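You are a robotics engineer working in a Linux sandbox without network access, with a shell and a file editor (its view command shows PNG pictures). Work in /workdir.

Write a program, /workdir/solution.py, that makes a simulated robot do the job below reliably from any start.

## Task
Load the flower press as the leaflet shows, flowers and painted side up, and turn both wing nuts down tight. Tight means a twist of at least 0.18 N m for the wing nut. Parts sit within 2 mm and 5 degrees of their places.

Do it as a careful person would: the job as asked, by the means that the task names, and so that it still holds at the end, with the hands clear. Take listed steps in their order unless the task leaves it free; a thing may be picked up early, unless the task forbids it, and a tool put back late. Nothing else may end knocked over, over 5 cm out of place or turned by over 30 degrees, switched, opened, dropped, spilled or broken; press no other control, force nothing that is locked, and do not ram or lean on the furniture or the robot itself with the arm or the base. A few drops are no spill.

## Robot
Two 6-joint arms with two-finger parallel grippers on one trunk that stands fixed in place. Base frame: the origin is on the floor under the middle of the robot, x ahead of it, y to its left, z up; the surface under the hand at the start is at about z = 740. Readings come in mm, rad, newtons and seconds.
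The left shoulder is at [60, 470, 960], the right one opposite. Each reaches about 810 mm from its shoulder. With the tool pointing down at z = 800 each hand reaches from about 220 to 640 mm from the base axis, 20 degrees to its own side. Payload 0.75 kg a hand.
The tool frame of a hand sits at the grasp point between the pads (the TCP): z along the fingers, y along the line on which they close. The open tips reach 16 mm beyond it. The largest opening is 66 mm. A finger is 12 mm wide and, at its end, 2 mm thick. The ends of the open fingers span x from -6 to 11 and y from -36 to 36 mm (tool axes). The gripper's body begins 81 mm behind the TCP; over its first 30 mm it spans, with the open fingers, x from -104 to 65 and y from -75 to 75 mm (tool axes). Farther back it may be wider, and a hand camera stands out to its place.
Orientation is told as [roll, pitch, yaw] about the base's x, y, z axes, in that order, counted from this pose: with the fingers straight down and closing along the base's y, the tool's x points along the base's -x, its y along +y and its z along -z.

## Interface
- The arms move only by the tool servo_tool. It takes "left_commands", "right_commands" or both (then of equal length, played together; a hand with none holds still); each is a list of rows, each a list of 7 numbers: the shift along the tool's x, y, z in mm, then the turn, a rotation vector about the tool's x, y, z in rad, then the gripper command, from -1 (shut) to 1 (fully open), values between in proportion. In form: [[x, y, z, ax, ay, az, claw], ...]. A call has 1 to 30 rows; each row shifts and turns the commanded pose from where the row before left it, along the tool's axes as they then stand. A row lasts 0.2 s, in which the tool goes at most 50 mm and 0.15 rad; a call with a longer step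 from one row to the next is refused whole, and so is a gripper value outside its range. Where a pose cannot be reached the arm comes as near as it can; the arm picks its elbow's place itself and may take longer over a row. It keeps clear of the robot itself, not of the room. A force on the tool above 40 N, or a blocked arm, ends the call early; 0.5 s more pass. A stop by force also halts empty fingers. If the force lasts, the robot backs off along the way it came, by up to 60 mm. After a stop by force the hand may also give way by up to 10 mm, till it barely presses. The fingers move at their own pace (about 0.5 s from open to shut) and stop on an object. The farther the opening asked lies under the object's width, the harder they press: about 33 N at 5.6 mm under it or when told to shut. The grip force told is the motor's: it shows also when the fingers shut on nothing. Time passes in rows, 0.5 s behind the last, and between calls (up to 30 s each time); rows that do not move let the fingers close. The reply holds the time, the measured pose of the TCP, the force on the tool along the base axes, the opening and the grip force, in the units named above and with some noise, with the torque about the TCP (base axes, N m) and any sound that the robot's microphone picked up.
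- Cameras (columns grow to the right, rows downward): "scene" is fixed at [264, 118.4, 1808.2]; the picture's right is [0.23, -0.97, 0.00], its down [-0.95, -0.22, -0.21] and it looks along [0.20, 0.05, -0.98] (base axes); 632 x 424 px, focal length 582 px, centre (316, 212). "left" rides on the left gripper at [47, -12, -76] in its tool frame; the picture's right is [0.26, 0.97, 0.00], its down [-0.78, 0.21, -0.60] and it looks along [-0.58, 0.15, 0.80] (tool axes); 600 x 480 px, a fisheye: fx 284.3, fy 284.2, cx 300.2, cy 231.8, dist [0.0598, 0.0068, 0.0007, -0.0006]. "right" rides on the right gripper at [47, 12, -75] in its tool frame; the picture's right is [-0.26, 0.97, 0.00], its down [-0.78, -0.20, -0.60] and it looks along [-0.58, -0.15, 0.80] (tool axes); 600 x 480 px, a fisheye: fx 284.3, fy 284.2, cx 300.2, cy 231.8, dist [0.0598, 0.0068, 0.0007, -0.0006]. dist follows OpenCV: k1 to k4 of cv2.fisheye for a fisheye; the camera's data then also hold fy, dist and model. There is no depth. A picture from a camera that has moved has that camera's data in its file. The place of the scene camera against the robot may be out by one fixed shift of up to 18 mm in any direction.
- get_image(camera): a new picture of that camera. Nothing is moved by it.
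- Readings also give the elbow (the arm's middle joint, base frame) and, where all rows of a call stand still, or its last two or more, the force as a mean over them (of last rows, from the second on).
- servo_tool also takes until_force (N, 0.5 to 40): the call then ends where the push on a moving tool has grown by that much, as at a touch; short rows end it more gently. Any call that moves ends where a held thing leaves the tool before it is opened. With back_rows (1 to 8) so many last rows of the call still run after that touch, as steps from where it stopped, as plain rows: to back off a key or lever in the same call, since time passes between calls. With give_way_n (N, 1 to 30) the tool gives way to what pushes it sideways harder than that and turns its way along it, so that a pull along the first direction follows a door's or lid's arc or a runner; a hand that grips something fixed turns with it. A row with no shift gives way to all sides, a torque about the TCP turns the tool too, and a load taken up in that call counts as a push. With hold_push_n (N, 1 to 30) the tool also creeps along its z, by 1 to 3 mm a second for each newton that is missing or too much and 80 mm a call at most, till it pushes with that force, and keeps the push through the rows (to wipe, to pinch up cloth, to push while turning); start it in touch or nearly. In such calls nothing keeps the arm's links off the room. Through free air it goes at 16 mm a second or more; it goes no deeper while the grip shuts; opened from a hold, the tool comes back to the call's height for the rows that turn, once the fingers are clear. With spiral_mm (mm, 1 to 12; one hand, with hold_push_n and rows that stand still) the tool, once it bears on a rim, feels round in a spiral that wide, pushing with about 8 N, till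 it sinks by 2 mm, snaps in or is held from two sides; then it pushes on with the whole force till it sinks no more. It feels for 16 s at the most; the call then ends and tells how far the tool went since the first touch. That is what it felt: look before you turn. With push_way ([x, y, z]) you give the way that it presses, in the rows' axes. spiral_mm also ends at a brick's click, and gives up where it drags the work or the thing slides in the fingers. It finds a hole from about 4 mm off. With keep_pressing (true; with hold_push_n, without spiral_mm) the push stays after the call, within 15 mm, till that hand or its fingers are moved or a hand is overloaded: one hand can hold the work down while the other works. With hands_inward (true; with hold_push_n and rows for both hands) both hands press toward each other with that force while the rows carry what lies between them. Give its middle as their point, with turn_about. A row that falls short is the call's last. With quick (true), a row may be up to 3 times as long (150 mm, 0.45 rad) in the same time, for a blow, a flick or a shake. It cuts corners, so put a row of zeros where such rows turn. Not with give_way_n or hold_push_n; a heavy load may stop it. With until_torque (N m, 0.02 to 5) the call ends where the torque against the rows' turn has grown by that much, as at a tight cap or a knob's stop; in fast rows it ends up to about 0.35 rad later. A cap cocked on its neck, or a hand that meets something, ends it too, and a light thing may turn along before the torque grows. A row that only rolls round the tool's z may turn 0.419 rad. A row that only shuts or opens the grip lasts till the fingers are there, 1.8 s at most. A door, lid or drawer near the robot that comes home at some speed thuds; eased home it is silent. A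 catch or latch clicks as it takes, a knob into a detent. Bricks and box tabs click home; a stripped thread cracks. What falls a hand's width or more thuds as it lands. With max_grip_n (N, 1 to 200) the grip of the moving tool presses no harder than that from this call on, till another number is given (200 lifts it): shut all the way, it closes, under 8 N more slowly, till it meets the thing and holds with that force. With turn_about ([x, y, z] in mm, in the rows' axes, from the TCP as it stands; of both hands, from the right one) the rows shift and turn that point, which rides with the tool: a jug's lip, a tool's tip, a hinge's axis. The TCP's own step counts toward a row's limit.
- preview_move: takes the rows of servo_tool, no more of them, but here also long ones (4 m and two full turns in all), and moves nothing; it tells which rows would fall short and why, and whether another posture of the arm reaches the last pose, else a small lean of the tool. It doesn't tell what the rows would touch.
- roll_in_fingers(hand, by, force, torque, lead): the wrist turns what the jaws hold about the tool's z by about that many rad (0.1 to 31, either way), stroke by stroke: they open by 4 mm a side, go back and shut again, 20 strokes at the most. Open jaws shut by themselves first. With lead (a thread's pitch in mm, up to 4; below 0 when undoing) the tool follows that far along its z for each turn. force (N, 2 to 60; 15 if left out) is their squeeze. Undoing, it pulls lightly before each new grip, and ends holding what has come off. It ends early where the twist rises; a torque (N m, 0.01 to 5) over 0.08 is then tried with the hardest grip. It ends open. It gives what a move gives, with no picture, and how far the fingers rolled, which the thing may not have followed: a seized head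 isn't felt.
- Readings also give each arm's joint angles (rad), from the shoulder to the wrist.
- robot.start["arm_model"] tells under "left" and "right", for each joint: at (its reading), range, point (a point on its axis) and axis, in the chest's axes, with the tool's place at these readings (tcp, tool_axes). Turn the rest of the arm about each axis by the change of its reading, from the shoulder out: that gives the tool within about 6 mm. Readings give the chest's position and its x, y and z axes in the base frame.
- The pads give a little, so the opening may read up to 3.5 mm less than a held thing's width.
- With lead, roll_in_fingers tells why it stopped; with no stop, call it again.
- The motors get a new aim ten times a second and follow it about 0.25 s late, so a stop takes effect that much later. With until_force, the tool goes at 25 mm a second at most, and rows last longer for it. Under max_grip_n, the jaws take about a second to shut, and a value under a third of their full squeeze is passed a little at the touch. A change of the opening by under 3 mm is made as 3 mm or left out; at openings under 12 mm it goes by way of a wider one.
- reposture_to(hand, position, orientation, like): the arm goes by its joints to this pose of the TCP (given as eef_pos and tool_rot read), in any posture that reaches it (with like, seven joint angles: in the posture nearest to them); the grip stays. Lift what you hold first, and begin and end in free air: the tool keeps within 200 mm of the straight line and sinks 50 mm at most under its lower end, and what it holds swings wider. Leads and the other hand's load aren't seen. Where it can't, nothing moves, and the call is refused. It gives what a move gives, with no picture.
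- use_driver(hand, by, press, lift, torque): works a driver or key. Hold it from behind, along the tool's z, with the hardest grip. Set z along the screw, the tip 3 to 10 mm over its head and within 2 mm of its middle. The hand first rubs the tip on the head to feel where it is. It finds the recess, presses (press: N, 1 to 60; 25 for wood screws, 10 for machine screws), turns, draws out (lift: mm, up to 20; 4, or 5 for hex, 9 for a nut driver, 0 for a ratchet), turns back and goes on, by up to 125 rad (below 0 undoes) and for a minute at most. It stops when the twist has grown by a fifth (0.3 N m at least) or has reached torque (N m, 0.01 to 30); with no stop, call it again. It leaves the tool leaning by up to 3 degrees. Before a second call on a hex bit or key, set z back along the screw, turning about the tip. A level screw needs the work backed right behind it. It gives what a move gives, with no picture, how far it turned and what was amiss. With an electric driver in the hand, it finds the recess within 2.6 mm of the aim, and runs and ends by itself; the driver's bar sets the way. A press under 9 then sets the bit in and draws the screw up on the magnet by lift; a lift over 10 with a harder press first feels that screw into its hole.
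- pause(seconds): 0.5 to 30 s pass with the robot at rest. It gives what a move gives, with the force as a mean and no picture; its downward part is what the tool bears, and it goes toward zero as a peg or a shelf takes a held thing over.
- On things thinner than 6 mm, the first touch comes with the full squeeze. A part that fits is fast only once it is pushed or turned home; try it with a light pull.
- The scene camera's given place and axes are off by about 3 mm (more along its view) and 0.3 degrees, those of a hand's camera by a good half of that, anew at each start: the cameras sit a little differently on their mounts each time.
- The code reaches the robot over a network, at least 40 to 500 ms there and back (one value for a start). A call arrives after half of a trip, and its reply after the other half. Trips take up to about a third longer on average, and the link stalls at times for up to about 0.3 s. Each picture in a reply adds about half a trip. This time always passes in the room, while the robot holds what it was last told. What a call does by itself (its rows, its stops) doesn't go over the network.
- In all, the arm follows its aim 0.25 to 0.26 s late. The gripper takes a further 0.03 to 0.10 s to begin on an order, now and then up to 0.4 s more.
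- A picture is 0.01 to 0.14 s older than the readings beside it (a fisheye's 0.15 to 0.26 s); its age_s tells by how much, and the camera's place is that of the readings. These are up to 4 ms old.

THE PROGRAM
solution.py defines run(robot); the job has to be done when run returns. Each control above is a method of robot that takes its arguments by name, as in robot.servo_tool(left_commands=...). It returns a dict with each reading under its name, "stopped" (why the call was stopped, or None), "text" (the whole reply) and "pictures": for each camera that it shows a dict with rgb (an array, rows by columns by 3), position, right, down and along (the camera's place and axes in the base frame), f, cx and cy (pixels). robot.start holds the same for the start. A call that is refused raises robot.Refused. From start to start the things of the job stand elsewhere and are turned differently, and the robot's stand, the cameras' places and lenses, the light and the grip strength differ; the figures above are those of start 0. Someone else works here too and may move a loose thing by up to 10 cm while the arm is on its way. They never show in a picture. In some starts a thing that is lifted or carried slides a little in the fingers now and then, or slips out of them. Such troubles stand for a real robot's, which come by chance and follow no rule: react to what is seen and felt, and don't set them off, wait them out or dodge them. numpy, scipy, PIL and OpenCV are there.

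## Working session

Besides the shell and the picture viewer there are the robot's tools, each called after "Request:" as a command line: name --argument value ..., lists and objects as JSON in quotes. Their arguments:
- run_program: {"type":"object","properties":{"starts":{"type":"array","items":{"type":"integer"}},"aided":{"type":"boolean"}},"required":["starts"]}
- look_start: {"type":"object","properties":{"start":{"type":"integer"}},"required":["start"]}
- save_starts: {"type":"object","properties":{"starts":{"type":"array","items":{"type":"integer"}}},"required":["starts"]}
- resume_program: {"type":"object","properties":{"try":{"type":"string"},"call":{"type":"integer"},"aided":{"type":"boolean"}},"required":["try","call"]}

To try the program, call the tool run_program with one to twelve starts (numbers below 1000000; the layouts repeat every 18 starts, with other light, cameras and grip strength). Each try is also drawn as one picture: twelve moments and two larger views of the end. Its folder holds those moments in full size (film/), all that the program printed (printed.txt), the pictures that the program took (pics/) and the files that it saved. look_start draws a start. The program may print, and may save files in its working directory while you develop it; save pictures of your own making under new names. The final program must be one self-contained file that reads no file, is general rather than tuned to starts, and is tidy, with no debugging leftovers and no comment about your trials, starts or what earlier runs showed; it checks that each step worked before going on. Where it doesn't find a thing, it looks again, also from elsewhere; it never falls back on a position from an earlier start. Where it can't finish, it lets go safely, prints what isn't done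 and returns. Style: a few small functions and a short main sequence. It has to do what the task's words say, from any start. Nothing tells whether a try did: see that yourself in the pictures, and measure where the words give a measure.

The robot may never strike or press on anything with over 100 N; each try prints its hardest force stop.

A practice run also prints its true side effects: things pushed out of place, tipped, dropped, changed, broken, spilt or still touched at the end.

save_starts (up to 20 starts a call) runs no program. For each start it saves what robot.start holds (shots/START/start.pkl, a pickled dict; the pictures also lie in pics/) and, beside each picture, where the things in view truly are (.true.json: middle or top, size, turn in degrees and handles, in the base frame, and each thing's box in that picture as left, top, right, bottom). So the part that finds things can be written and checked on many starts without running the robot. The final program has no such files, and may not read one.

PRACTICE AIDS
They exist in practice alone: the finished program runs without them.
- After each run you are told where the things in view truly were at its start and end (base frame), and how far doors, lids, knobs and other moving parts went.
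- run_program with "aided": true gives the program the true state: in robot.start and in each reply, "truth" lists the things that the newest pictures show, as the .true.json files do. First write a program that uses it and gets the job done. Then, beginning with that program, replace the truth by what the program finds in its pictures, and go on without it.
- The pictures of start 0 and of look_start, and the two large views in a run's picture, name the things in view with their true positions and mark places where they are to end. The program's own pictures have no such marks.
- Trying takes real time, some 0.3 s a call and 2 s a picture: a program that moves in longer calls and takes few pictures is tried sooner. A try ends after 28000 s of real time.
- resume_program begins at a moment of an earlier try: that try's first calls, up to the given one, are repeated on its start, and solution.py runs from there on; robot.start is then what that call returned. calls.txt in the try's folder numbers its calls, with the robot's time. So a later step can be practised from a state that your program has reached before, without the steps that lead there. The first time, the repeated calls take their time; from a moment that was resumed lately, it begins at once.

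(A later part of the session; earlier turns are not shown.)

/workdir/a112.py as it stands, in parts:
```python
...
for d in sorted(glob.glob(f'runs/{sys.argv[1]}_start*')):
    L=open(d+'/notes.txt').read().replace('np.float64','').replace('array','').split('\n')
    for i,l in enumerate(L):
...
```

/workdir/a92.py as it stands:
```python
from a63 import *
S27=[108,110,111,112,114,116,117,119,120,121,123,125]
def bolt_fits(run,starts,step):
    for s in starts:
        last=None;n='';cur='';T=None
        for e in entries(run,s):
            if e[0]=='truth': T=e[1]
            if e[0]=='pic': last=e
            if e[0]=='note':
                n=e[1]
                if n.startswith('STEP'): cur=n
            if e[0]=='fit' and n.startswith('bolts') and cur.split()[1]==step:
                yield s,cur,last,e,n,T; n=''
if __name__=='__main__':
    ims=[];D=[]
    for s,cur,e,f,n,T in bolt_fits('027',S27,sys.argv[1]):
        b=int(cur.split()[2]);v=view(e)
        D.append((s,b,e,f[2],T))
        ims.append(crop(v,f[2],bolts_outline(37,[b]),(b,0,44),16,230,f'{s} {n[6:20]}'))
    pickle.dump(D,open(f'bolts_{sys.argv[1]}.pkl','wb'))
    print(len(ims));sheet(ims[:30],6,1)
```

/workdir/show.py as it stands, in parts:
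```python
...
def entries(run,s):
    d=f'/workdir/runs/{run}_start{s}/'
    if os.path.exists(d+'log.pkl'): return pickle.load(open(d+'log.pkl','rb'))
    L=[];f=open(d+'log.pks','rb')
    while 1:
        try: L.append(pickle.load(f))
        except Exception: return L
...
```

View /workdir/pics/m.png

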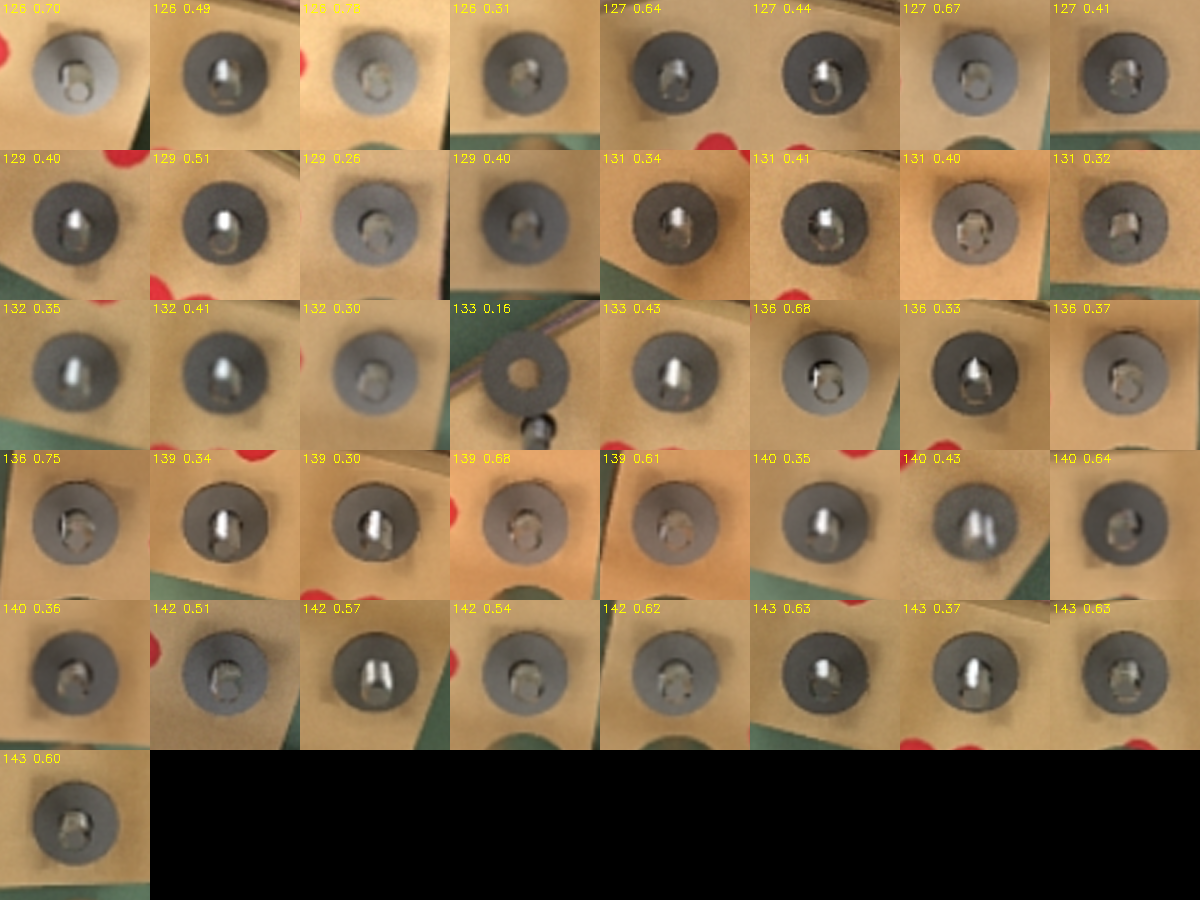

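```bash
cd /workdir && awk '/STEP tighten/{n++} n>=1' runs/030_start143/notes.txt | cut -c1-150 | sed 's/np.float64//g; s/array//g' | grep -v "^stopped" | sed 's/stopped in row/row/' | head -150
```

```text
STEP tighten -70 t 1376.6 call 606
press [-0.11 -0.2  -0.22  0.34 -0.68  0.91] 0.68
press [ 0.01 -0.35 -0.02 -0.86 -1.22 -4.97] 0.56
nut [0.3 0.7 5.9] 2.61 0.82
truth [([272.0, 38.0, 771.0], -88.0), ([269.0, 108.0, 807.0], -115.0), ([275.0, -32.0, 807.0], 59.0)]
nut [-0.2 -0.2  6. ] 1.35 0.6
truth [([272.0, 38.0, 771.0], -88.0), ([269.0, 108.0, 807.0], -115.0), ([275.0, -32.0, 807.0], -12.0)]
nut [-1.  -0.1  5.5] 1.35 0.58
truth [([272.0, 38.0, 771.0], -88.0), ([269.0, 108.0, 807.0], -115.0), ([274.0, -32.0, 806.0], 168.0)]
nut [-0.6 -0.   5. ] 1.35 0.65
truth [([271.0, 38.0, 771.0], -88.0), ([269.0, 108.0, 807.0], -115.0), ([274.0, -32.0, 806.0], -12.0)]
nut [-0.3 -0.2  4.7] 1.33 0.64
truth [([271.0, 38.0, 771.0], -88.0), ([269.0, 108.0, 807.0], -115.0), ([273.0, -32.0, 805.0], 167.0)]
nut [-0.5  0.2  3.8] 1.38 0.59
truth [([271.0, 38.0, 771.0], -88.0), ([269.0, 108.0, 807.0], -116.0), ([273.0, -32.0, 805.0], -10.0)]
nut [-0.  -0.1  3.3] 1.36 0.54
truth [([271.0, 38.0, 771.0], -88.0), ([269.0, 108.0, 807.0], -116.0), ([273.0, -32.0, 804.0], 169.0)]
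nut [ 0.  -0.3  3. ] 1.37 0.6
truth [([271.0, 37.0, 771.0], -89.0), ([269.0, 107.0, 807.0], -116.0), ([273.0, -32.0, 804.0], -11.0)]
nut [-0.2  0.1  2.8] 1.39 0.62
truth [([271.0, 37.0, 771.0], -89.0), ([269.0, 107.0, 807.0], -116.0), ([273.0, -32.0, 803.0], 170.0)]
nut [ 0.  -0.   1.6] 1.39 0.58
truth [([271.0, 37.0, 771.0], -89.0), ([269.0, 107.0, 807.0], -116.0), ([273.0, -33.0, 803.0], -10.0)]
nut [-0.1  0.   1.4] 1.37 0.58
truth [([271.0, 37.0, 771.0], -89.0), ([269.0, 107.0, 807.0], -116.0), ([273.0, -33.0, 802.0], 170.0)]
nut [-0.2 -0.1  1.4] 1.38 0.63
truth [([271.0, 37.0, 771.0], -89.0), ([269.0, 107.0, 807.0], -116.0), ([273.0, -33.0, 802.0], -10.0)]
nut [-0.4  0.2  0.1] 1.38 0.5
truth [([271.0, 37.0, 771.0], -89.0), ([269.0, 107.0, 807.0], -116.0), ([272.0, -33.0, 801.0], 170.0)]
   roll t 1755.9 lag [6. 7.] q5 2.19 Tz 0.26 w 20.3 2.9  
nut [-0.1 -0.6  0.2] 1.39 0.56
truth [([270.0, 37.0, 771.0], -89.0), ([269.0, 107.0, 807.0], -116.0), ([272.0, -33.0, 801.0], -9.0)]
   roll t 1788.3 lag [25.  0.] q5 -0.2 Tz 0.09 w 21.1 5.4 row 13 (right hand): the torque grew by the amount asked; t 
   roll t 1789.5 lag [14. 20.] q5 -0.2 Tz 0.32 w 21.0 4.2  
   roll t 1790.9 lag [14. 34.] q5 -0.19 Tz 0.44 w 21.0 5.3  
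   roll t 1792.3 lag [14. 36.] q5 -0.18 Tz 0.59 w 21.4 6.6  
   roll t 1794.8 lag [14. 20.] q5 -0.12 Tz 0.28 w 22.6 10.1  
   roll t 1796.6 lag [15. 17.] q5 -0.1 Tz 0.38 w 22.7 10.5  
   roll t 1797.8 lag [15. 24.] q5 -0.08 Tz 0.39 w 22.7 10.3  
   roll t 1799.1 lag [15. 27.] q5 -0.07 Tz 0.35 w 22.7 10.9  
   roll t 1800.4 lag [16. 29.] q5 -0.05 Tz 0.36 w 23.0 11.7  
   roll t 1801.6 lag [16. 28.] q5 -0.03 Tz 0.42 w 23.2 12.2  
   roll t 1802.9 lag [16. 30.] q5 -0.01 Tz 0.44 w 23.4 13.0  
   roll t 1804.2 lag [16. 31.] q5 0.01 Tz 0.47 w 23.5 13.0  
   roll t 1805.5 lag [16. 30.] q5 0.03 Tz 0.43 w 23.7 13.3  
   roll t 1806.8 lag [15. 30.] q5 0.05 Tz 0.44 w 23.8 13.7  
   roll t 1808.0 lag [16. 31.] q5 0.07 Tz 0.43 w 23.8 14.4  
   roll t 1809.3 lag [17. 29.] q5 0.09 Tz 0.43 w 24.0 14.5  
   roll t 1810.5 lag [16. 25.] q5 0.11 Tz 0.42 w 24.2 14.7  
   roll t 1811.8 lag [16. 24.] q5 0.13 Tz 0.38 w 23.8 14.1  
   roll t 1813.1 lag [17. 24.] q5 0.16 Tz 0.39 w 23.5 12.9  
   roll t 1814.4 lag [17. 23.] q5 0.18 Tz 0.33 w 23.0 11.7  
   roll t 1815.6 lag [16. 24.] q5 0.19 Tz 0.38 w 23.0 11.8  
   roll t 1816.9 lag [17. 24.] q5 0.22 Tz 0.39 w 23.0 11.8  
   roll t 1819.4 lag [17. 25.] q5 0.25 Tz 0.4 w 23.0 11.8  
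   roll t 1821.9 lag [17. 13.] q5 0.31 Tz 0.29 w 22.7 10.4  
   roll t 1823.2 lag [16. 26.] q5 0.31 Tz 0.31 w 22.7 11.1  
   roll t 1824.5 lag [17. 17.] q5 0.34 Tz 0.29 w 22.6 10.7  
   roll t 1825.7 lag [17. 29.] q5 0.35 Tz 0.35 w 22.6 9.5  
   roll t 1828.4 lag [17. 21.] q5 0.4 Tz 0.33 w 21.4 5.5  
   roll t 1829.6 lag [18. 27.] q5 0.41 Tz 0.33 w 21.1 5.3  
nut [-0.   5.2  0.3] 0.88 0.42
truth [([269.0, 47.0, 771.0], -90.0), ([268.0, 117.0, 807.0], -117.0), ([269.0, -23.0, 801.0], -47.0)]
   roll t 1884.3 lag [25.  0.] q5 0.49 Tz 0.01 w 18.4 0.0 row 16 (right hand): the held thing left the tool; the comm 
nut [ 5.   3.5 -0. ] 0.64 0.35
truth [([274.0, 55.0, 771.0], -88.0), ([271.0, 125.0, 807.0], -115.0), ([276.0, -15.0, 801.0], -44.0)]
nut [-1.4  5.1 -0. ] 2.2 0.35
truth [([275.0, 60.0, 771.0], -88.0), ([272.0, 130.0, 807.0], -115.0), ([277.0, -10.0, 801.0], -45.0)]
   roll t 1992.5 lag [26.  0.] q5 -0.82 Tz 0.03 w 20.2 4.1 row 17 (right hand): the torque grew by the amount asked; t 
   roll t 1995.0 lag [32. 25.] q5 -0.81 Tz 0.34 w 20.3 4.9  
   roll t 1996.3 lag [33. 31.] q5 -0.79 Tz 0.5 w 20.6 6.4  
   roll t 1997.5 lag [33. 40.] q5 -0.78 Tz 0.52 w 21.0 6.7  
   roll t 1998.8 lag [32. 32.] q5 -0.76 Tz 0.27 w 21.1 6.7  
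   roll t 2000.1 lag [26.  0.] q5 -0.72 Tz 0.21 w 20.2 3.8 row 2 (right hand): the held thing left the tool; the comma 
   roll t 2011.8 lag [26.  0.] q5 -0.24 Tz 0.12 w 20.3 5.1 row 13 (right hand): the torque grew by the amount asked; t 
   roll t 2013.1 lag [31. 18.] q5 -0.24 Tz 0.36 w 20.3 4.2  
   roll t 2014.4 lag [31. 30.] q5 -0.23 Tz 0.46 w 20.5 5.3  
   roll t 2015.7 lag [30. 32.] q5 -0.22 Tz 0.51 w 21.0 7.1  
   roll t 2017.0 lag [30. 45.] q5 -0.21 Tz 0.68 w 21.1 7.7  
   roll t 2018.2 lag [31. 52.] q5 -0.2 Tz 0.73 w 21.6 8.3  
   roll t 2019.5 lag [32. 63.] q5 -0.19 Tz 0.94 w 21.9 10.5  
nut [-4.8 -0.2  0.3] 0.73 0.39
truth [([268.0, 53.0, 772.0], -89.0), ([266.0, 122.0, 808.0], -116.0), ([269.0, -17.0, 801.0], -46.0)]
   roll t 2045.4 lag [26.  0.] q5 -0.21 Tz 0.02 w 21.0 3.5 row 9 (right hand): the torque grew by the amount asked; th 
   roll t 2047.9 lag [12. 23.] q5 -0.19 Tz 0.35 w 21.0 4.0  
   roll t 2049.2 lag [13. 28.] q5 -0.18 Tz 0.48 w 21.3 4.9  
   roll t 2050.4 lag [14. 37.] q5 -0.17 Tz 0.5 w 21.4 5.7  
   roll t 2053.0 lag [14. 20.] q5 -0.11 Tz 0.26 w 22.7 9.6  
   roll t 2054.8 lag [14. 12.] q5 -0.08 Tz 0.27 w 23.0 10.4  
   roll t 2056.0 lag [13. 17.] q5 -0.07 Tz 0.29 w 23.0 11.3  
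   roll t 2057.4 lag [15. 22.] q5 -0.05 Tz 0.32 w 23.2 11.3  
   roll t 2058.7 lag [15. 18.] q5 -0.03 Tz 0.31 w 23.5 12.0  
   roll t 2061.2 lag [14. 13.] q5 0.02 Tz 0.28 w 23.7 12.7  
nut [ 4.8  4.4 -0.1] 0.7 0.32
truth [([272.0, 61.0, 771.0], -87.0), ([268.0, 131.0, 807.0], -114.0), ([276.0, -9.0, 801.0], -44.0)]
   roll t 2107.8 lag [12. 12.] q5 0.16 Tz 0.29 w 22.1 13.0  
   roll t 2109.1 lag [26.  0.] q5 0.17 Tz -0.03 w 20.2 0.1 row 1 (right hand): the held thing left the tool; the comma 
nut [ 4.9  4.1 -0.3] 0.91 0.41
truth [([271.0, 67.0, 771.0], -88.0), ([268.0, 137.0, 807.0], -115.0), ([274.0, -3.0, 801.0], -45.0)]
press [12.12 -3.48  0.03 -0.72 -0.23 58.28] 0.39
TROUBLE the press is not where it was
press [ 0.37 -0.36  0.33 -0.23 -2.88 -9.22] 0.72
nut [ 0.8 -0.1  0.2] -2.29 0.64
press [-4.43  0.59 -0.1   0.31 -1.63  8.7 ] 0.61
nut [ 5.9 -1.1  5.8] 2.77 0.77
groups {} [('base', 0.7, 272.0, 71.0, 754.0)]
STEP tighten -70 t 2311.3 call 983
plan ('left', 'base', ([272.,  71., 754.]), 0.0, (0.4), ([277.,  45., 754.]))
refit base [ 4.31 -0.12  0.03  5.29  0.77 -1.27] 0.76
refit base [-0.33  0.12  0.07  6.52  1.85 -1.34] 0.72
at grasp [-0.63 -0.21 -0.09 -0.55  0.36 -3.92]
press [ 0.09 -0.34  0.09  0.95  0.44  4.36] 0.72
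press [-0.23 -0.53  0.2   1.03  0.82 -2.05] 0.68
press [ 0.81 -0.81 -0.07 -0.06 -0.41  1.76] 0.69
press [-0.24 -0.11 -0.06 -0.44 -1.9  -7.3 ] 0.67
nut [0.1 0.  0.2] -2.38 0.64
plan ('left', 'nut', ([278., -24., 793.]), 0, (-4.3), ([340., 240., 740.]))
refit nut [-0.29  0.49 -0.03  1.49 -2.57 -3.69] 0.6
refit nut [-0.17 -0.2  -0.02 -3.22  1.31 -0.74] 0.74
at grasp [-0.39 -1.01  0.08  2.14 -2.5  -3.37]
in hand nut [  0.36  -1.46  -0.03   4.72 161.22  -0.31] 0.76 32.6 [ 4.17 -0.45 22.78]
TROUBLE the arm was stopped on its way
in hand nut [-3.29  1.9  -0.13 -0.87 98.57 -1.01] 0.34 30.9 [ 2.03  1.46 22.43]
set down [-0.37 -0.46 -1.05 -4.88  1.24 -0.86]
press [ 0.6  -0.63  0.12  0.41 -1.49 -1.81] 0.63
nut [-0.5 -0.2  0. ] -2.38 0.69
press [-1.01 -0.34 -0.19 -0.4  -0.45 -1.53] 0.69
nut [ 0.9 -1.6  3.1] 2.67 0.66
groups {} [('base', 0.71, 278.0, 47.0, 754.0)]
STEP tighten -70 t 2559.8 call 1084
press [ 0.2   0.28  0.12 -0.59 -1.11  0.73] 0.81
press [-0.08 -0.1  -0.1  -0.39 -1.45  7.64] 0.6
nut [ 1.9 -2.   6.2] 0.79 0.51
truth [([278.0, 43.0, 771.0], -89.0), ([278.0, 113.0, 807.0], -117.0), ([279.0, -27.0, 800.0], -46.0)]
nut [-0.5  5.6  4.9] 0.74 0.63
truth [([279.0, 49.0, 771.0], -91.0), ([280.0, 119.0, 807.0], -118.0), ([278.0, -22.0, 801.0], -48.0)]
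   roll t 2643.4 lag [26.  0.] q5 0.6 Tz -0.02 w 19.5 0.1 row 16 (right hand): the force on the tool passed its limit ['stops so far: 2, th
nut [3.6 4.4 5. ] 2.71 0.23
truth [([288.0, 56.0, 771.0], -87.0), ([284.0, 126.0, 807.0], -114.0), ([292.0, -14.0, 801.0], -44.0)]
TROUBLE the wing nut is not on its bolt
press [ -0.23   1.16  -0.08  -0.2   -1.22 -32.05] 0.69
nut [ 0.9  0.  -0.1] -2.34 0.79
press [-0.26  0.09  0.03  0.31 -0.72  0.18] 0.68
nut [ 0.5 -0.8  3.3] 2.72 0.8
groups {} [('base', 0.66, 287.0, 58.0, 754.0)]
STEP tighten -70 t 2780.6 call 1177
press [ 0.36 -0.09  0.03  0.38  0.42  0.64] 0.77
press [ 0.4   0.26  0.01  0.5  -0.56  8.51] 0.69
nut [ 0.7 -1.1  4.4] 0.81 0.66
truth [([287.0, 55.0, 771.0], -87.0), ([283.0, 125.0, 807.0], -114.0), ([292.0, -15.0, 801.0], -44.0)]
```

```bash
cd /workdir && ls runs/030_start143/ | head -20; sed -n 640,672p runs/030_start143/calls.txt | cut -c1-200; for s in 126 127 129 131 136 139 140 142; do echo "== $s"; awk '/STEP tighten/{n++} n>=1' runs/030_start$s/notes.txt | awk '/^STEP/{printf "\n%s\n",$0} /^nut/{printf "|"} /roll t/{for(i=1;i<=NF;i++){if($i=="q5")q=$(i+1); if($i=="Tz")t=$(i+1); if($i=="w")w=$(i+1)}; n++; printf " %s:%d", q, t*100; if (w>21.9) printf "(w%s)", w} /TIGHT|TROUBLE/{printf " %s",$0}' | sed -E 's/ (-?[0-9.]+):([0-9]+)/ \2/g' | fold -w 220; echo; done
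```

```text
calls.txt
film
film.png
log.pks
notes.txt
pics
printed.txt
solution.py
state_0.pkl
state_1043.pkl
state_1132.pkl
state_1218.pkl
state_124.pkl
state_1327.pkl
state_150.pkl
state_187.pkl
state_228.pkl
state_263.pkl
state_295.pkl
state_327.pkl
640 1458.6 s servo_tool
641 1460.3 s servo_tool
642 1464.7 s servo_tool
643 1468.4 s servo_tool
644 1470.3 s servo_tool
645 1471.9 s servo_tool
646 1474.8 s servo_tool
647 1475.2 s get_image
648 1477.4 s servo_tool
649 1479.1 s servo_tool
650 1483.3 s servo_tool
651 1487.0 s servo_tool
652 1488.8 s servo_tool
653 1490.5 s servo_tool
654 1493.4 s servo_tool
655 1493.8 s get_image
656 1496.0 s servo_tool
657 1497.6 s servo_tool
658 1503.1 s servo_tool
659 1506.8 s servo_tool
660 1508.6 s servo_tool
661 1510.3 s servo_tool
662 1513.2 s servo_tool
663 1513.6 s get_image
664 1515.8 s servo_tool
665 1517.5 s servo_tool
666 1521.7 s servo_tool
667 1527.2 s servo_tool
668 1529.0 s servo_tool
669 1530.7 s servo_tool
670 1533.6 s servo_tool
671 1533.9 s get_image
672 1536.1 s servo_tool
== 126

STEP tighten -70 t 1342.5 call 595
||||||||||| 30 41 45 28 44 44 37 46 39 43 52 52 45 48 50 48 49 51 54 56 53 53 56 55 56 59 56 63 57 56 64 60 56(w22.0) 55(w22.0) 59(w22.0) 64(w22.0) 59(w22.0) 63(w22.0) 66(w22.0) 50(w22.2) 70(w22.2) 66(w22.2) 67(w22.2) 69
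(w22.2) 67(w22.2) 70(w22.2) 62(w22.4) 73(w22.4) 72(w22.4) 73(w22.2) 57(w22.4) 72(w22.4) 56(w22.4) 59(w22.4) 72(w23.0) 56(w23.2) 74(w23.2) 64(w23.0) 69(w23.0) 66(w23.0) 72(w23.0) 79(w23.0) 79(w23.0) 72(w23.0)| 14 40 56 49
 63 69 61(w22.4) 80(w22.4) 78(w22.6) 76(w22.6) 81(w22.8) 77(w23.0) 80(w23.0) 82(w23.0) 81(w23.0) 79(w23.0) 85(w23.0) 76(w23.0) 82(w23.0) 70(w23.2) 69(w23.4) 76(w23.4) 79(w23.4) 80(w23.6) 88(w23.6)| 10 37 38 51 70 77(w22.
4) 88(w22.6) TIGHT after 13
STEP tighten 70 t 1868.7 call 842
 TROUBLE found no way to take hold of the press|
STEP tighten 70 t 1979.7 call 886
||||||||||||| 27(w22.0) 35 52 57(w22.2) 70(w22.6) 61(w23.4) 69(w23.6) 79(w23.8) 89(w24.1)| 5 35 51 66 TIGHT after 14
== 127

STEP tighten -70 t 1335.5 call 657
||||||||||| 28 45 40 42 48 45 44 55 42 45 48 46 50 45 50 43 57 53 52 50 53 55 52 57 51(w22.1) 49(w22.4) 55(w22.1) 52 54(w22.1) 52(w22.4) 57(w22.6) 53(w22.2) 50(w22.2) 59(w22.2) 56(w22.6) 59(w22.6) 56(w22.6) 57(w22.6) 65(
w22.6) 57(w22.4) 61(w22.4) 61(w22.4) 60(w22.4) 62(w22.4) 62(w22.4) 62(w22.4) 63(w22.4) 67(w22.4) 61(w22.4) 64(w22.4) 67(w22.4) 69(w22.4) 72(w22.4) 70(w22.4) 72(w22.4) 69(w22.4) 69(w22.4) 75(w22.4) 71(w22.4) 73(w22.4) 72(
w22.4) 73(w22.4) 81(w22.4) 75(w22.4) 78(w22.4) 77(w22.4) 76(w22.4)| 3 26 38 50 47 47 42 49(w22.1) 62(w22.1) 60(w22.2) 70(w22.6) 67(w22.6) 71(w22.6) 82(w22.7) 70(w22.9) 69(w22.9) 79(w22.9) 70(w23.0) 65(w23.2) 72(w23.0) 85
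(w22.7) 76(w22.7) 77(w22.7) 78(w22.7) 82(w22.6) 37(w23.0) 31(w23.0) 43(w23.4) 28(w23.5) 40(w23.7) 30(w23.8) 40(w23.8) 50(w24.0) 41(w24.2) 42(w24.3) 39(w24.3) 43(w24.5) 46(w24.6) 42(w24.6) 46(w24.6) 42(w24.8) 43(w25.0) 37
(w25.0) 41(w25.0) 30(w24.3) 32(w24.3) 34(w23.7) 44(w23.7) 46(w23.7) 30(w22.4) 49(w22.2) 50(w22.2) 1| TROUBLE the wing nut is not on its bolt||
STEP tighten -70 t 1878.6 call 960
| 17 31 35 47 70| 18 33 38 56 75 TIGHT after 14
STEP tighten 70 t 1975.7 call 1009
||||||||||||| 5 27 53 77| 9 35 41 57 72 TIGHT after 14
== 129

STEP tighten -70 t 1352.9 call 642
||||||||||| 28 28(w22.1) 40(w22.6) 41(w22.9) 52(w22.9) 39(w23.4) 49(w23.1) 35(w23.4) 51(w23.1) 32(w23.1) 44(w23.1) 54(w23.1) 43(w23.1) 56(w22.9) 44(w22.9) 53(w22.9) 45(w22.9) 50(w22.9) 43(w22.9) 59(w22.9) 44(w22.9) 56(w2
2.9) 47(w22.9) 56(w22.9) 49(w22.9) 49(w22.9) 56(w22.9) 50(w22.9) 49(w22.9) 52(w22.9) 57(w22.9) 49(w22.9) 54(w22.9) 52(w22.9) 52(w22.9) 57(w22.9) 54(w22.9) 56(w22.9) 66(w22.9) 53(w22.9) 65(w22.9) 56(w22.9) 59(w22.9) 53(w2
3.1) 56(w23.4) 60(w23.7) 56(w23.7) 57(w23.7) 68(w23.9) 56(w24.2) 66(w24.4) 52(w25.0) 56(w25.2) 60(w25.5) 69(w25.5) 49(w25.0) 61(w24.7) 74(w25.2) 68(w25.5) 56(w25.2) 71(w25.2) 69(w25.5) 62(w25.5) 72(w25.2) 67(w25.2) 74(w2
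5.2) 65(w25.2)| 7 30 33 51 48 56(w22.4) 69(w22.4) 61(w22.4) 76(w22.4) 73(w22.6) 76(w22.6) 75(w22.6) 74(w22.6) 77(w22.6) 75(w22.6) 73(w22.6) 78(w22.9) 77(w22.9) 80(w22.9) 86(w22.9)| 9 31 50 42 63 72 TIGHT after 13
STEP tighten 70 t 1812.2 call 881
 TROUBLE found no way to take hold of the press|
STEP tighten 70 t 1923.8 call 925
||||||||||||| 11 27 48 56 67| 8 28 35 51(w22.1) 68 79 99 TIGHT after 14
== 131

STEP tighten -70 t 1184.8 call 609
||||||||||| 27 7 27 34 37 35 27 32 34 33 38 37 10 4| 18 41 61 83| 6 78 TIGHT after 13
STEP tighten 70 t 1548.9 call 775
||||||||||| 35 28 41 27 36 40 31 35 38 26 38 32 33 41 45 32 43 36 32 39 42 31 45 42 44 34 46 44 46 38 48 43 51 33 50 52 51 45 47 49 40 51 46 54 45 42 54 52 55 47(w22.0) 56(w22.0) 48(w22.0) 56 59 44 59 53 60 61 50 61 62 5
9 64 51 62 65 51 52 65 61 49 62 62 56 66 63 56 68 56 60 70 70 59 70 64 69 72(w22.0) 56(w22.0) 65 63 74 74(w22.0) 62(w22.3)| -0.72:-1 27 31 35 42 56 59(w22.0) 63(w22.3) 72(w22.3) 64(w22.3) 66(w22.3) 62(w22.3) 63(w22.3) 75
(w22.3) 65(w22.3) 78(w22.3) 80(w22.3) 68(w22.3) 80(w22.3) 74(w22.3) 76(w22.3) 82(w22.0) 77(w22.0) 73(w22.0) 86(w22.0)| 8 44 59 61 70 TIGHT after 13
== 136

STEP tighten -70 t 1928.1 call 884
||||||||||| 30 41(w22.3) 47(w22.3) 48(w22.3) 47(w22.3) 50(w22.3) 42(w22.3) 47(w22.1) 49(w22.1) 52(w22.1) 49(w22.1) 45(w22.1) 48(w22.1) 52(w22.1) 55(w22.1) 53(w22.1) 53(w22.1) 52(w22.1) 48(w22.1) 56(w22.1) 59(w22.1) 57(w2
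2.1) 57(w22.1) 66(w22.1) 64(w22.1) 61(w22.1) 56(w22.1) 53(w22.1) 59(w22.1) 57(w22.1) 62(w22.1) 62(w22.1) 64(w22.1) 60(w22.1) 64(w22.1) 66(w22.1) 65(w22.5) 63(w22.7) 60(w22.9) 69(w22.9) 66(w23.1) 62(w23.1) 60(w23.3) 69(w2
3.1) 64(w22.9) 66(w22.9) 67(w22.9) 69(w23.3) 66(w23.1) 65(w23.1) 70(w23.1) 69(w23.1) 71(w23.1) 74(w23.1) 71(w23.1) 70(w23.1) 71(w23.1) 74(w23.1) 73(w23.1) 68(w23.1) 74(w23.1) 76(w22.9) 76(w22.9)| 5 32 36 52 59 56 61 74 7
4 75 75 72 73 79 75 77 73 78 80 80 79 82 81 81 78(w22.1) 76(w22.1) 76(w22.1) 78(w22.1) 60(w22.1) 66(w22.5) 84(w22.9) 88(w23.3)| 6 32 33 49 49 57(w22.1) 60(w22.5) 76(w22.9) 74(w23.1) 74(w23.5) 77(w23.9) 77(w23.9) 86(w24.1
) TIGHT after 13
STEP tighten 70 t 2382.8 call 1130
||||||||||||| 18 26 35 46 60 68(w22.3) 84(w22.5) 97(w22.7)| 11 31 42 54 79 83(w22.3) 96(w22.5) TIGHT after 14
== 139

STEP tighten -70 t 1239.0 call 572
||||||||||| 30 26 48 40 51(w22.1) 39(w22.3) 42(w22.3) 41(w22.1) 42(w22.1) 42(w22.3) 53(w22.6) 53(w22.6) 55(w22.6) 45(w22.8) 48(w22.8) 52(w22.8) 48(w22.8) 45(w23.0) 55(w22.8) 45(w22.8) 56(w22.6) 46(w22.6) 57(w22.6) 60(w22
.6) 51(w22.6) 52(w22.6) 59(w22.6) 53(w22.6) 49(w22.6) 56(w22.6) 64(w22.6) 60(w22.6) 55(w22.6) 62(w22.6) 65(w22.6) 65(w22.6) 64(w22.6) 56(w22.6) 66(w22.6) 70(w22.6) 69(w22.6) 68(w22.6) 67(w22.6) 73(w22.6) 68(w22.6) 67(w22
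.6) 66(w22.6) 75(w22.6) 73(w22.6) 76(w22.6) 77(w22.6) 68(w22.8) 57(w23.0) 71(w23.0) 64(w22.8) 72(w22.8) 75(w22.8) 72(w22.8) 73(w22.6) 60(w22.8) 66(w22.8) 75(w22.8) 80(w22.8) 66(w22.8) 73(w22.8)| 9 32 49 52 56 56 4 32 51 
65| 3 43 61 65 71 73 85 83 80 77 71 82 83 81 80 74 75 83 81 86 TIGHT after 13
STEP tighten 70 t 1705.0 call 801
||||||||||||| 11 41 49 35(w22.6) 53(w22.3) 77(w22.3)| 12 42 56 62 72 82(w22.3) 94(w22.6) TIGHT after 14
== 140

STEP tighten -70 t 2867.3 call 1339
||||||||||||| 13(w22.0) 36(w22.0) 48(w22.0) 57(w22.2) 68(w22.4)| 1.04:-2 50 76 TIGHT after 14
STEP tighten 70 t 3297.8 call 1516
||||||||||||| -0.13:-5 36 54 74| 9 35 42 59 48(w22.4) 59(w22.7) 76(w22.9) 80(w23.1) TIGHT after 14
== 142

STEP tighten -70 t 2362.4 call 1134
||||||||||| 37(w22.3) 37 28 28 27 35(w22.6) 39(w22.6) 39(w22.6) 56(w22.9) 35(w22.9) 46(w22.6) 60(w22.6) 40(w22.6) 45(w22.6) 59(w22.6) 56(w22.6) 53(w22.6) 41(w22.6) 46(w22.6) 46(w22.6) 43(w22.6) 43(w22.6) 41(w22.6) 47(w22
.6) 47(w22.6) 46(w22.6) 48(w22.6) 46(w22.6) 48(w22.6) 47(w22.6) 49(w22.6) 50(w22.6) 47(w22.6) 49(w22.6) 47(w22.6) 54(w22.6) 63(w22.6) 52(w22.6) 49(w22.6) 54(w22.6) 54(w22.6) 54(w22.6) 53(w22.9) 53(w22.9) 59(w23.2) 53(w23
.5) 56(w23.2) 56(w23.5) 53(w23.5) 60(w24.1) 62(w24.1) 59(w24.1) 68(w24.4) 62(w24.4) 50(w24.4) 59(w24.4) 61(w24.4) 61(w24.4) 72(w24.4) 67(w24.4) 62(w24.4) 71(w24.4) 68(w24.4)| 2 26 45 51(w22.0) 55(w22.0) 66(w22.0) 66(w22.
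3) 69(w22.3) 67(w22.3) 67(w22.3) 65(w22.3) 67(w22.3) 70(w22.3) 73(w22.3) 39(w22.6) 61(w22.6) 67(w22.6) 69(w22.6) 70(w22.6) 67(w22.6) 73(w22.6) 67(w22.9) 69(w22.9) 62(w22.9) 55(w23.5) 60(w23.8) 65(w23.8) 70(w23.8) 72(w24.
1) 75(w24.1) 69(w24.1) 73(w24.1) 76(w24.1) 71(w24.1) 78(w24.1) 76(w24.1) 74(w24.1) 74(w24.1) 79(w24.4) 77(w24.4) 79(w24.4) 84(w24.4) 81(w24.4) 82(w24.4) 77(w24.4) 81(w24.4) 82(w24.4) 88(w24.4)| 8 31 56 65 TIGHT after 13
STEP tighten 70 t 2799.3 call 1389
||||||||||||| 8(w22.0) 30 44 62(w22.0) 68(w22.3)| -1.21:-5 7 3 27 51 77 TIGHT after 14
```

```bash
cd /workdir && cat > a117.py <<'E'
from a92 import *
S30=[126,127,129,131,136,139,140,142,143]
for s in S30:
    L=[e for e in entries('030',s) if e[0] in('note','truth')]
    cur=None;seq={-70:[],70:[]}
    for e in L:
        if e[0]=='note' and e[1].startswith('STEP'):
            w=e[1].split(); cur=int(w[2]) if w[1]=='tighten' else None
        if e[0]=='truth' and cur and e[1]:
            b=[t for t in e[1] if 'base' in t['name']]
            N=sorted([t for t in e[1] if 'wing' in t['name'] and t['centre'][2]>790],key=lambda t:t['centre'][1])
            if b and len(N)==2:
                for k,t in zip((-70,70),N):
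                    y=(t['yaw']-b[0]['yaw'])%360
                    if not seq[k] or abs(seq[k][-1][0]-y)>1.5: seq[k].append((y,t['centre'][2]))
    for k in seq:
        y=np.array([a for a,_ in seq[k]]);d=(-np.diff(y)+10)%360-10
        print(s,k,'total turns',round(d.sum()/360,2),d.round().astype(int).tolist(),'z',seq[k][0][1],seq[k][-1][1])
E
python a117.py; grep -h FOOT runs/030_start1{26,27,29,31,36,39,40,42,43}/notes.txt | cut -c1-30
```

```text
126 -70 total turns 5.71 [218, 177, 178, 181, 180, 180, 180, 182, 177, 177, 189, 28, 10, -2] z 807.0 801.0
126 70 total turns 6.2 [212, 182, 176, 181, 182, 181, 180, 178, 182, 176, 179, 179, 44] z 807.0 801.0
127 -70 total turns 5.71 [212, 177, 180, 180, 179, 184, 179, 181, 179, 176, 189, 26, 12] z 807.0 801.0
127 70 total turns 6.17 [208, 181, 179, 183, 180, 179, 182, 181, 176, 180, 178, 178, 37] z 807.0 801.0
129 -70 total turns 5.63 [210, 180, 181, 179, 178, 181, 179, 179, 181, 179, 182, 16, 2] z 807.0 801.0
129 70 total turns 6.28 [209, 180, 180, 181, 177, 188, 175, 179, 182, 176, 179, 179, 74] z 807.0 800.0
131 -70 total turns 5.71 [212, 177, 181, 180, 180, 182, 177, 179, 182, 176, 179, 49] z 807.0 801.0
131 70 total turns 5.65 [204, 181, 180, 180, 180, 183, 178, 184, 174, 180, 189, 20] z 807.0 801.0
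136 -70 total turns 5.68 [213, 180, 178, 179, 178, 184, 179, 178, 182, 178, 187, 26, 4, -2] z 807.0 801.0
136 70 total turns 6.08 [160, 181, 180, 181, 179, 179, 180, 180, 180, 178, 179, 177, 53] z 807.0 801.0
139 -70 total turns 5.66 [212, 177, 183, 179, 178, 185, 175, 183, 178, 176, 189, 4, 17] z 807.0 801.0
139 70 total turns 6.08 [155, 180, 184, 178, 177, 184, 178, 178, 178, 181, 179, 179, 56] z 807.0 801.0
140 -70 total turns 6.03 [84, 183, 176, 186, 177, 179, 178, 182, 177, 183, 177, 179, 110] z 807.0 801.0
140 70 total turns 6.2 [215, 177, 180, 183, 182, 177, 182, 178, 177, 182, 176, 179, 43] z 807.0 801.0
142 -70 total turns 5.7 [206, 181, 180, 183, 176, 183, 178, 179, 180, 176, 187, 44] z 807.0 801.0
142 70 total turns 6.38 [162, 180, 178, 183, 181, 180, 178, 180, 180, 180, 177, 179, 160] z 807.0 801.0
143 -70 total turns 6.29 [71, 180, 180, 181, 177, 181, 179, 179, 180, 180, 180, 180, 179, 38, -2] z 807.0 801.0
143 70 total turns 0.0 [] z 807.0 807.0
FOOT [-71.88  -0.69  44.31] [(
FOOT [70.36 -0.28 44.17] [([25
FOOT [-69.96   0.35  44.78] [(
FOOT [70.67  0.8  43.1 ] [([28
FOOT [-70.89  -0.11  44.57] [(
FOOT [70.58  0.21 45.36] [([24
FOOT [-71.04  -0.21  44.41] [(
FOOT [71.81  0.07 44.17] [([27
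FOOT [-69.85  -0.1   44.69] [(
FOOT [69.97 -0.37 44.55] [([27
FOOT [-70.6   -0.76  43.89] [(
FOOT [71.05 -1.96 50.1 ] [([28
FOOT [-70.3    1.5   43.44] [(
FOOT [70.68  0.2  43.86] [([26
FOOT [-70.29   0.56  44.48] [(
FOOT [67.19  0.37 43.96] [([26
FOOT [-70.06  -0.18  44.31] [(
FOOT [69.96 -0.04 44.2 ] [([27
```

```bash
cd /workdir && python - <<'E'
from a92 import *
for s in (126,):
    T=[e for e in entries('030',s) if e[0]=='truth'][-1]
    for t in T[1]:
        print(t)
E
cat runs/030_start126/printed.txt; for s in 126 127 129 131 136 139 140 142 143; do echo == $s; awk '/STEP start_nut/{n++} n>=1' runs/030_start$s/notes.txt | grep "^STEP\|^plan\|SUNK\|started\|FOOT\|^lined" | uniq | sed 's/np.float64//g; s/array//g' | cut -c1-130 | grep -v "STEP tighten"; done | head -130
```

```text
{'name': 'press base', 'centre': [264.0, 2.0, 771.0], 'size': [170.0, 54.0, 62.0], 'yaw': 87.0, 'tilt': 0, 'foot_top_z': [740.0, 802.0]}
{'name': 'cardboard pad', 'centre': [264.0, 3.0, 776.0], 'size': [170.0, 54.0, 4.0], 'yaw': -92.0, 'tilt': 0, 'foot_top_z': [774.0, 778.0]}
{'name': 'daisy blotter', 'centre': [264.0, 2.0, 759.0], 'size': [170.0, 54.0, 3.0], 'yaw': 87.0, 'tilt': 0, 'foot_top_z': [758.0, 761.0]}
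{'name': 'cardboard pad', 'centre': [265.0, 2.0, 770.0], 'size': [170.0, 54.0, 4.0], 'yaw': 87.0, 'tilt': 0, 'foot_top_z': [767.0, 772.0]}
{'name': 'violet blotter', 'centre': [264.0, 2.0, 766.0], 'size': [170.0, 54.0, 3.0], 'yaw': -93.0, 'tilt': 0, 'foot_top_z': [765.0, 768.0]}
{'name': 'cardboard pad', 'centre': [264.0, 2.0, 763.0], 'size': [170.0, 54.0, 4.0], 'yaw': -93.0, 'tilt': 0, 'foot_top_z': [761.0, 765.0]}
{'name': 'fern blotter', 'centre': [263.0, 3.0, 773.0], 'size': [170.0, 54.0, 3.0], 'yaw': -92.0, 'tilt': 0, 'foot_top_z': [771.0, 775.0]}
{'name': 'cardboard pad', 'centre': [264.0, 3.0, 756.0], 'size': [170.0, 54.0, 4.0], 'yaw': -93.0, 'tilt': 0, 'foot_top_z': [754.0, 758.0]}
{'name': 'painted board', 'centre': [264.0, 1.0, 784.0], 'size': [170.0, 54.0, 12.0], 'yaw': -92.0, 'tilt': 0, 'foot_top_z': [778.0, 790.0]}
{'name': 'washer', 'centre': [267.0, 72.0, 791.0], 'size': [18.0, 18.0, 2.0], 'yaw': 174.0, 'tilt': 0, 'foot_top_z': [790.0, 792.0]}
{'name': 'washer', 'centre': [262.0, -68.0, 791.0], 'size': [18.0, 18.0, 2.0], 'yaw': 79.0, 'tilt': 0, 'foot_top_z': [790.0, 792.0]}
{'name': 'wing nut', 'centre': [261.0, -68.0, 801.0], 'size': [34.0, 14.0, 18.0], 'yaw': -63.0, 'tilt': 0, 'foot_top_z': [792.0, 810.0]}
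{'name': 'wing nut', 'centre': [267.0, 72.0, 801.0], 'size': [34.0, 14.0, 18.0], 'yaw': -8.0, 'tilt': 0, 'foot_top_z': [792.0, 809.0]}
{'name': 'washer rest', 'centre': [341.0, 76.0, 747.0], 'size': [78.0, 40.0, 14.0], 'yaw': -95.0, 'tilt': 0, 'foot_top_z': [740.0, 754.0]}
{'name': 'washer rest', 'centre': [437.0, 220.0, 747.0], 'size': [78.0, 40.0, 14.0], 'yaw': -88.0, 'tilt': 0, 'foot_top_z': [740.0, 754.0]}
{'name': 'drying rest', 'centre': [528.0, -127.0, 747.0], 'size': [330.0, 106.0, 14.0], 'yaw': -90.0, 'tilt': 0, 'foot_top_z': [740.0, 754.0]}
Trouble: found no way to take hold of the press.
The press is loaded and both wing nuts are tight.
== 126
STEP start_nut -70 t 1190.3 call 532
plan ('right', 'nut', ([ 371., -104.,  740.]), 0, (0.0), ([257., -63., 802.]))
lined up 0 [-0.02  0.03] [5.01]
SUNK nut [2.05] 0.015 [-1.5, -4.1, 0.1]
   started t 1255.3 lag [21.  8.] q5 2.49 Tz 0.09 w 32.7 24.4  
FOOT [-71.88  -0.69  44.31] [([260.0, 5.0, 771.0], 88.0), ([257.0, -65.0, 807.0], -167.0)]
STEP start_nut 70 t 1268.4 call 565
plan ('left', 'nut', ([280., 196., 740.]), 0, (0.0), ([262.,  75., 802.]))
lined up 0 [-0.08 -0.18] [4.38]
SUNK nut [1.92] 0.015 [1.1, -3.4, 4.1]
   started t 1329.2 lag [21. 14.] q5 2.49 Tz 0.1 w 32.7 24.5  
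FOOT [70.36 -0.28 44.17] [([259.0, 6.0, 771.0], 87.0), ([255.0, -63.0, 807.0], -168.0), ([263.0, 76.0, 807.0], 64.0)]
plan ('right', 'base', ([259.,   6., 754.]), 0.0, (0.0), ([261.,   0., 754.]))
plan ('left', 'base', ([257.,   0., 754.]), 0.0, (0.3), ([261.,   0., 754.]))
== 127
STEP start_nut -70 t 1181.9 call 585
plan ('right', 'nut', ([ 339., -181.,  740.]), 0, (0.0), ([278., -70., 802.]))
lined up 4 [ 0.13 -0.11] [6.]
SUNK nut [1.61] 0.015 [-0.2, -1.7, 1.4]
   started t 1244.4 lag [20.  9.] q5 2.49 Tz 0.12 w 32.6 22.1  
FOOT [-69.96   0.35  44.78] [([281.0, -1.0, 771.0], -90.0), ([281.0, -71.0, 807.0], -168.0)]
STEP start_nut 70 t 1256.1 call 619
plan ('left', 'nut', ([279., 175., 740.]), 0, (0.0), ([277.,  70., 802.]))
lined up 8 [-0.16  0.16] [5.39]
SUNK nut [2.74] 0.015 [-2.2, 4.8, 2.1]
   started t 1324.0 lag [21.  4.] q5 2.5 Tz 0.1 w 32.6 22.7  
FOOT [70.67  0.8  43.1 ] [([281.0, 0.0, 771.0], -90.0), ([281.0, 70.0, 807.0], 65.0), ([280.0, -70.0, 807.0], -168.0)]
== 129
STEP start_nut -70 t 1219.4 call 581
plan ('right', 'nut', ([ 341., -164.,  740.]), 0, (0.0), ([254., -78., 802.]))
lined up 0 [-0.24  0.  ] [4.22]
SUNK nut [1.69] 0.015 [1.8, 1.1, 3.5]
   started t 1268.5 lag [21.  4.] q5 2.5 Tz 0.09 w 32.8 21.0  
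FOOT [-70.89  -0.11  44.57] [([250.0, -9.0, 771.0], -91.0), ([249.0, -79.0, 807.0], -172.0)]
STEP start_nut 70 t 1281.7 call 610
plan ('left', 'nut', ([400., 180., 740.]), 0, (0.0), ([257.,  64., 802.]))
lined up 3 [0.16 0.17] [4.01]
SUNK nut [1.35] 0.015 [0.2, -0.7, 3.0]
   started t 1341.0 lag [20.  5.] q5 2.49 Tz 0.03 w 32.8 20.8  
FOOT [70.58  0.21 45.36] [([249.0, -8.0, 771.0], -92.0), ([252.0, 62.0, 807.0], -115.0), ([246.0, -78.0, 807.0], -173.0)]
plan ('right', 'base', ([254.,  -5., 754.]), 0.0, (0.0), ([257.,   0., 754.]))
plan ('left', 'base', ([254.,  -9., 754.]), 0.0, (0.3), ([257.,   0., 754.]))
== 131
STEP start_nut -70 t 1045.5 call 544
plan ('right', 'nut', ([ 294., -179.,  740.]), 0, (0.0), ([272., -67., 802.]))
lined up 7 [0.04 0.35] [4.87]
SUNK nut [2.57] 0.015 [0.7, 2.4, 1.9]
   started t 1108.2 lag [22.  5.] q5 2.49 Tz 0.11 w 32.8 22.4  
FOOT [-71.04  -0.21  44.41] [([280.0, 2.0, 771.0], 89.0), ([279.0, -68.0, 807.0], -170.0)]
STEP start_nut 70 t 1119.7 call 580
plan ('left', 'nut', ([296., 180., 740.]), 0, (0.0), ([275.,  71., 802.]))
lined up 0 [0.06 0.01] [4.21]
SUNK nut [1.99] 0.015 [-1.0, 2.1, -0.7]
   started t 1173.4 lag [21. 12.] q5 2.49 Tz 0.1 w 32.8 21.9  
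FOOT [71.81  0.07 44.17] [([279.0, 3.0, 771.0], 88.0), ([277.0, -66.0, 807.0], -171.0), ([282.0, 73.0, 807.0], 67.0)]
== 136
STEP start_nut -70 t 1572.2 call 731
plan ('right', 'nut', ([ 282., -184.,  740.]), 0, (0.0), ([276., -74., 802.]))
lined up 2 [0.16 0.22] [5.08]
SUNK nut [1.41] 0.015 [0.2, 0.7, 2.4]
   started t 1629.2 lag [22. 10.] q5 2.49 Tz 0.04 w 32.8 22.7  
FOOT [-69.85  -0.1   44.69] [([274.0, -3.0, 771.0], 94.0), ([278.0, -73.0, 807.0], 10.0)]
STEP start_nut 70 t 1641.6 call 762
plan ('right', 'nut', ([ 386., -119.,  740.]), 0, (0.4), ([266.,  66., 802.]))
STEP start_nut 70 t 1854.4 call 848
plan ('right', 'nut', ([355., -75., 740.]), 0, (0.6), ([265.,  65., 802.]))
plan ('right', 'nut', ([355., -75., 740.]), 0, (0.8), ([265.,  65., 802.]))
lined up 5 [-0.16  0.1 ] [3.99]
SUNK nut [1.72] 0.015 [-8.8, -23.1, -0.6]
   started t 1918.3 lag [22.  2.] q5 2.5 Tz 0.07 w 32.8 22.3  
FOOT [69.97 -0.37 44.55] [([273.0, -3.0, 771.0], 94.0), ([277.0, -73.0, 807.0], 10.0), ([269.0, 66.0, 807.0], -164.0)]
== 139
STEP start_nut -70 t 1092.5 call 508
plan ('right', 'nut', ([ 385., -136.,  740.]), 0, (0.0), ([279., -72., 802.]))
lined up 3 [ 0.03 -0.08] [5.]
SUNK nut [2.09] 0.015 [-3.4, -6.7, -0.7]
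   started t 1157.3 lag [18.  9.] q5 2.49 Tz 0.1 w 32.6 22.3  
FOOT [-70.6   -0.76  43.89] [([284.0, -5.0, 771.0], -91.0), ([284.0, -75.0, 807.0], -168.0)]
STEP start_nut 70 t 1170.1 call 541
plan ('right', 'nut', ([ 281., -182.,  740.]), 0, (0.6), ([280.,  69., 802.]))
lined up 3 [0.17 0.08] [5.03]
SUNK nut [1.82] 0.015 [8.5, 19.8, 7.0]
   started t 1224.6 lag [16.  6.] q5 2.49 Tz 0.1 w 32.6 23.0  
FOOT [71.05 -1.96 50.1 ] [([284.0, -2.0, 774.0], -91.0), ([286.0, 67.0, 812.0], -163.0), ([283.0, -73.0, 807.0], -169.0)]
== 140
STEP start_nut -70 t 2362.9 call 1102
plan None
plan ('left', 'nut', ([656., 132., 747.]), 4, (6.2), ([319., 330., 747.]))
STEP start_nut -70 t 2528.7 call 1176
plan None
plan ('left', 'nut', ([658., 131., 747.]), 4, (6.4), ([319., 330., 747.]))
plan None
plan ('left', 'nut', ([319., 326., 747.]), 0, (0.1), ([304., 324., 747.]))
STEP start_nut -70 t 2731.9 call 1273
plan ('left', 'nut', ([330., 322., 740.]), 0, (0.7), ([267., -66., 802.]))
plan ('left', 'nut', ([330., 322., 740.]), 0, (0.9), ([267., -66., 802.]))
lined up 1 [-0.2  -0.12] [6.15]
SUNK nut [1.89] 0.015 [5.4, -10.8, 1.6]
   started t 2785.3 lag [19.  9.] q5 2.49 Tz 0.06 w 32.8 23.5  ['stops so far: 1, the hardest at 40 N']
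FOOT [-70.3    1.5   43.44] [([267.0, 3.0, 771.0], -92.0), ([265.0, -67.0, 807.0], -121.0)]
STEP start_nut 70 t 2801.5 call 1306
plan ('left', 'nut', ([342., 227., 740.]), 0, (0.0), ([271.,  75., 802.]))
lined up 5 [-0.18  0.36] [4.12]
SUNK nut [1.51] 0.015 [0.8, -0.6, 1.7]
   started t 2854.8 lag [20.  7.] q5 2.49 Tz 0.0 w 32.8 22.6  ['stops so far: 1, the hardest at 40 N']
FOOT [70.68  0.2  43.86] [([266.0, 3.0, 771.0], -93.0), ([262.0, -67.0, 807.0], -122.0), ([269.0, 73.0, 807.0], -113.0)]
plan ('right', 'base', ([267.,   5., 754.]), 0.0, (0.0), ([277.,   0., 754.]))
== 142
STEP start_nut -70 t 1878.0 call 902
plan ('right', 'nut', ([ 307., -186.,  740.]), 0, (0.0), ([267., -65., 802.]))
lined up 2 [-0.06  0.03] [5.17]
SUNK nut [1.99] 0.015 [-0.2, -2.0, 0.1]
   started t 1925.2 lag [17.  5.] q5 2.49 Tz 0.05 w 32.8 21.8  
FOOT [-70.29   0.56  44.48] [([270.0, 3.0, 771.0], 90.0), ([270.0, -67.0, 807.0], -169.0)]
STEP start_nut 70 t 1937.5 call 932
plan ('right', 'nut', ([ 288., -288.,  740.]), 0, (0.6), ([266.,  77., 802.]))
STEP start_nut 70 t 2133.8 call 1024
plan ('right', 'nut', ([ 316., -185.,  747.]), 0, (4.2), ([ 310., -180.,  743.]))
STEP start_nut 70 t 2278.2 call 1090
plan ('right', 'nut', ([ 321., -199.,  740.]), 0, (1.1), ([268.,  78., 802.]))
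plan ('right', 'nut', ([ 321., -199.,  740.]), 0, (1.3), ([268.,  78., 802.]))
lined up 10 [0.14 0.08] [9.24]
SUNK nut [2.24] 0.015 [5.6, 14.0, 2.8]
   started t 2347.2 lag [26.  6.] q5 2.49 Tz 0.04 w 32.8 22.2  
FOOT [67.19  0.37 43.96] [([266.0, 1.0, 771.0], 87.0), ([263.0, -69.0, 807.0], -172.0), ([270.0, 71.0, 807.0], -162.0)]
== 143
STEP start_nut -70 t 1089.8 call 486
plan None
plan ('left', 'nut', ([608., 124., 747.]), 0, (2.2), ([310., 339., 747.]))
```

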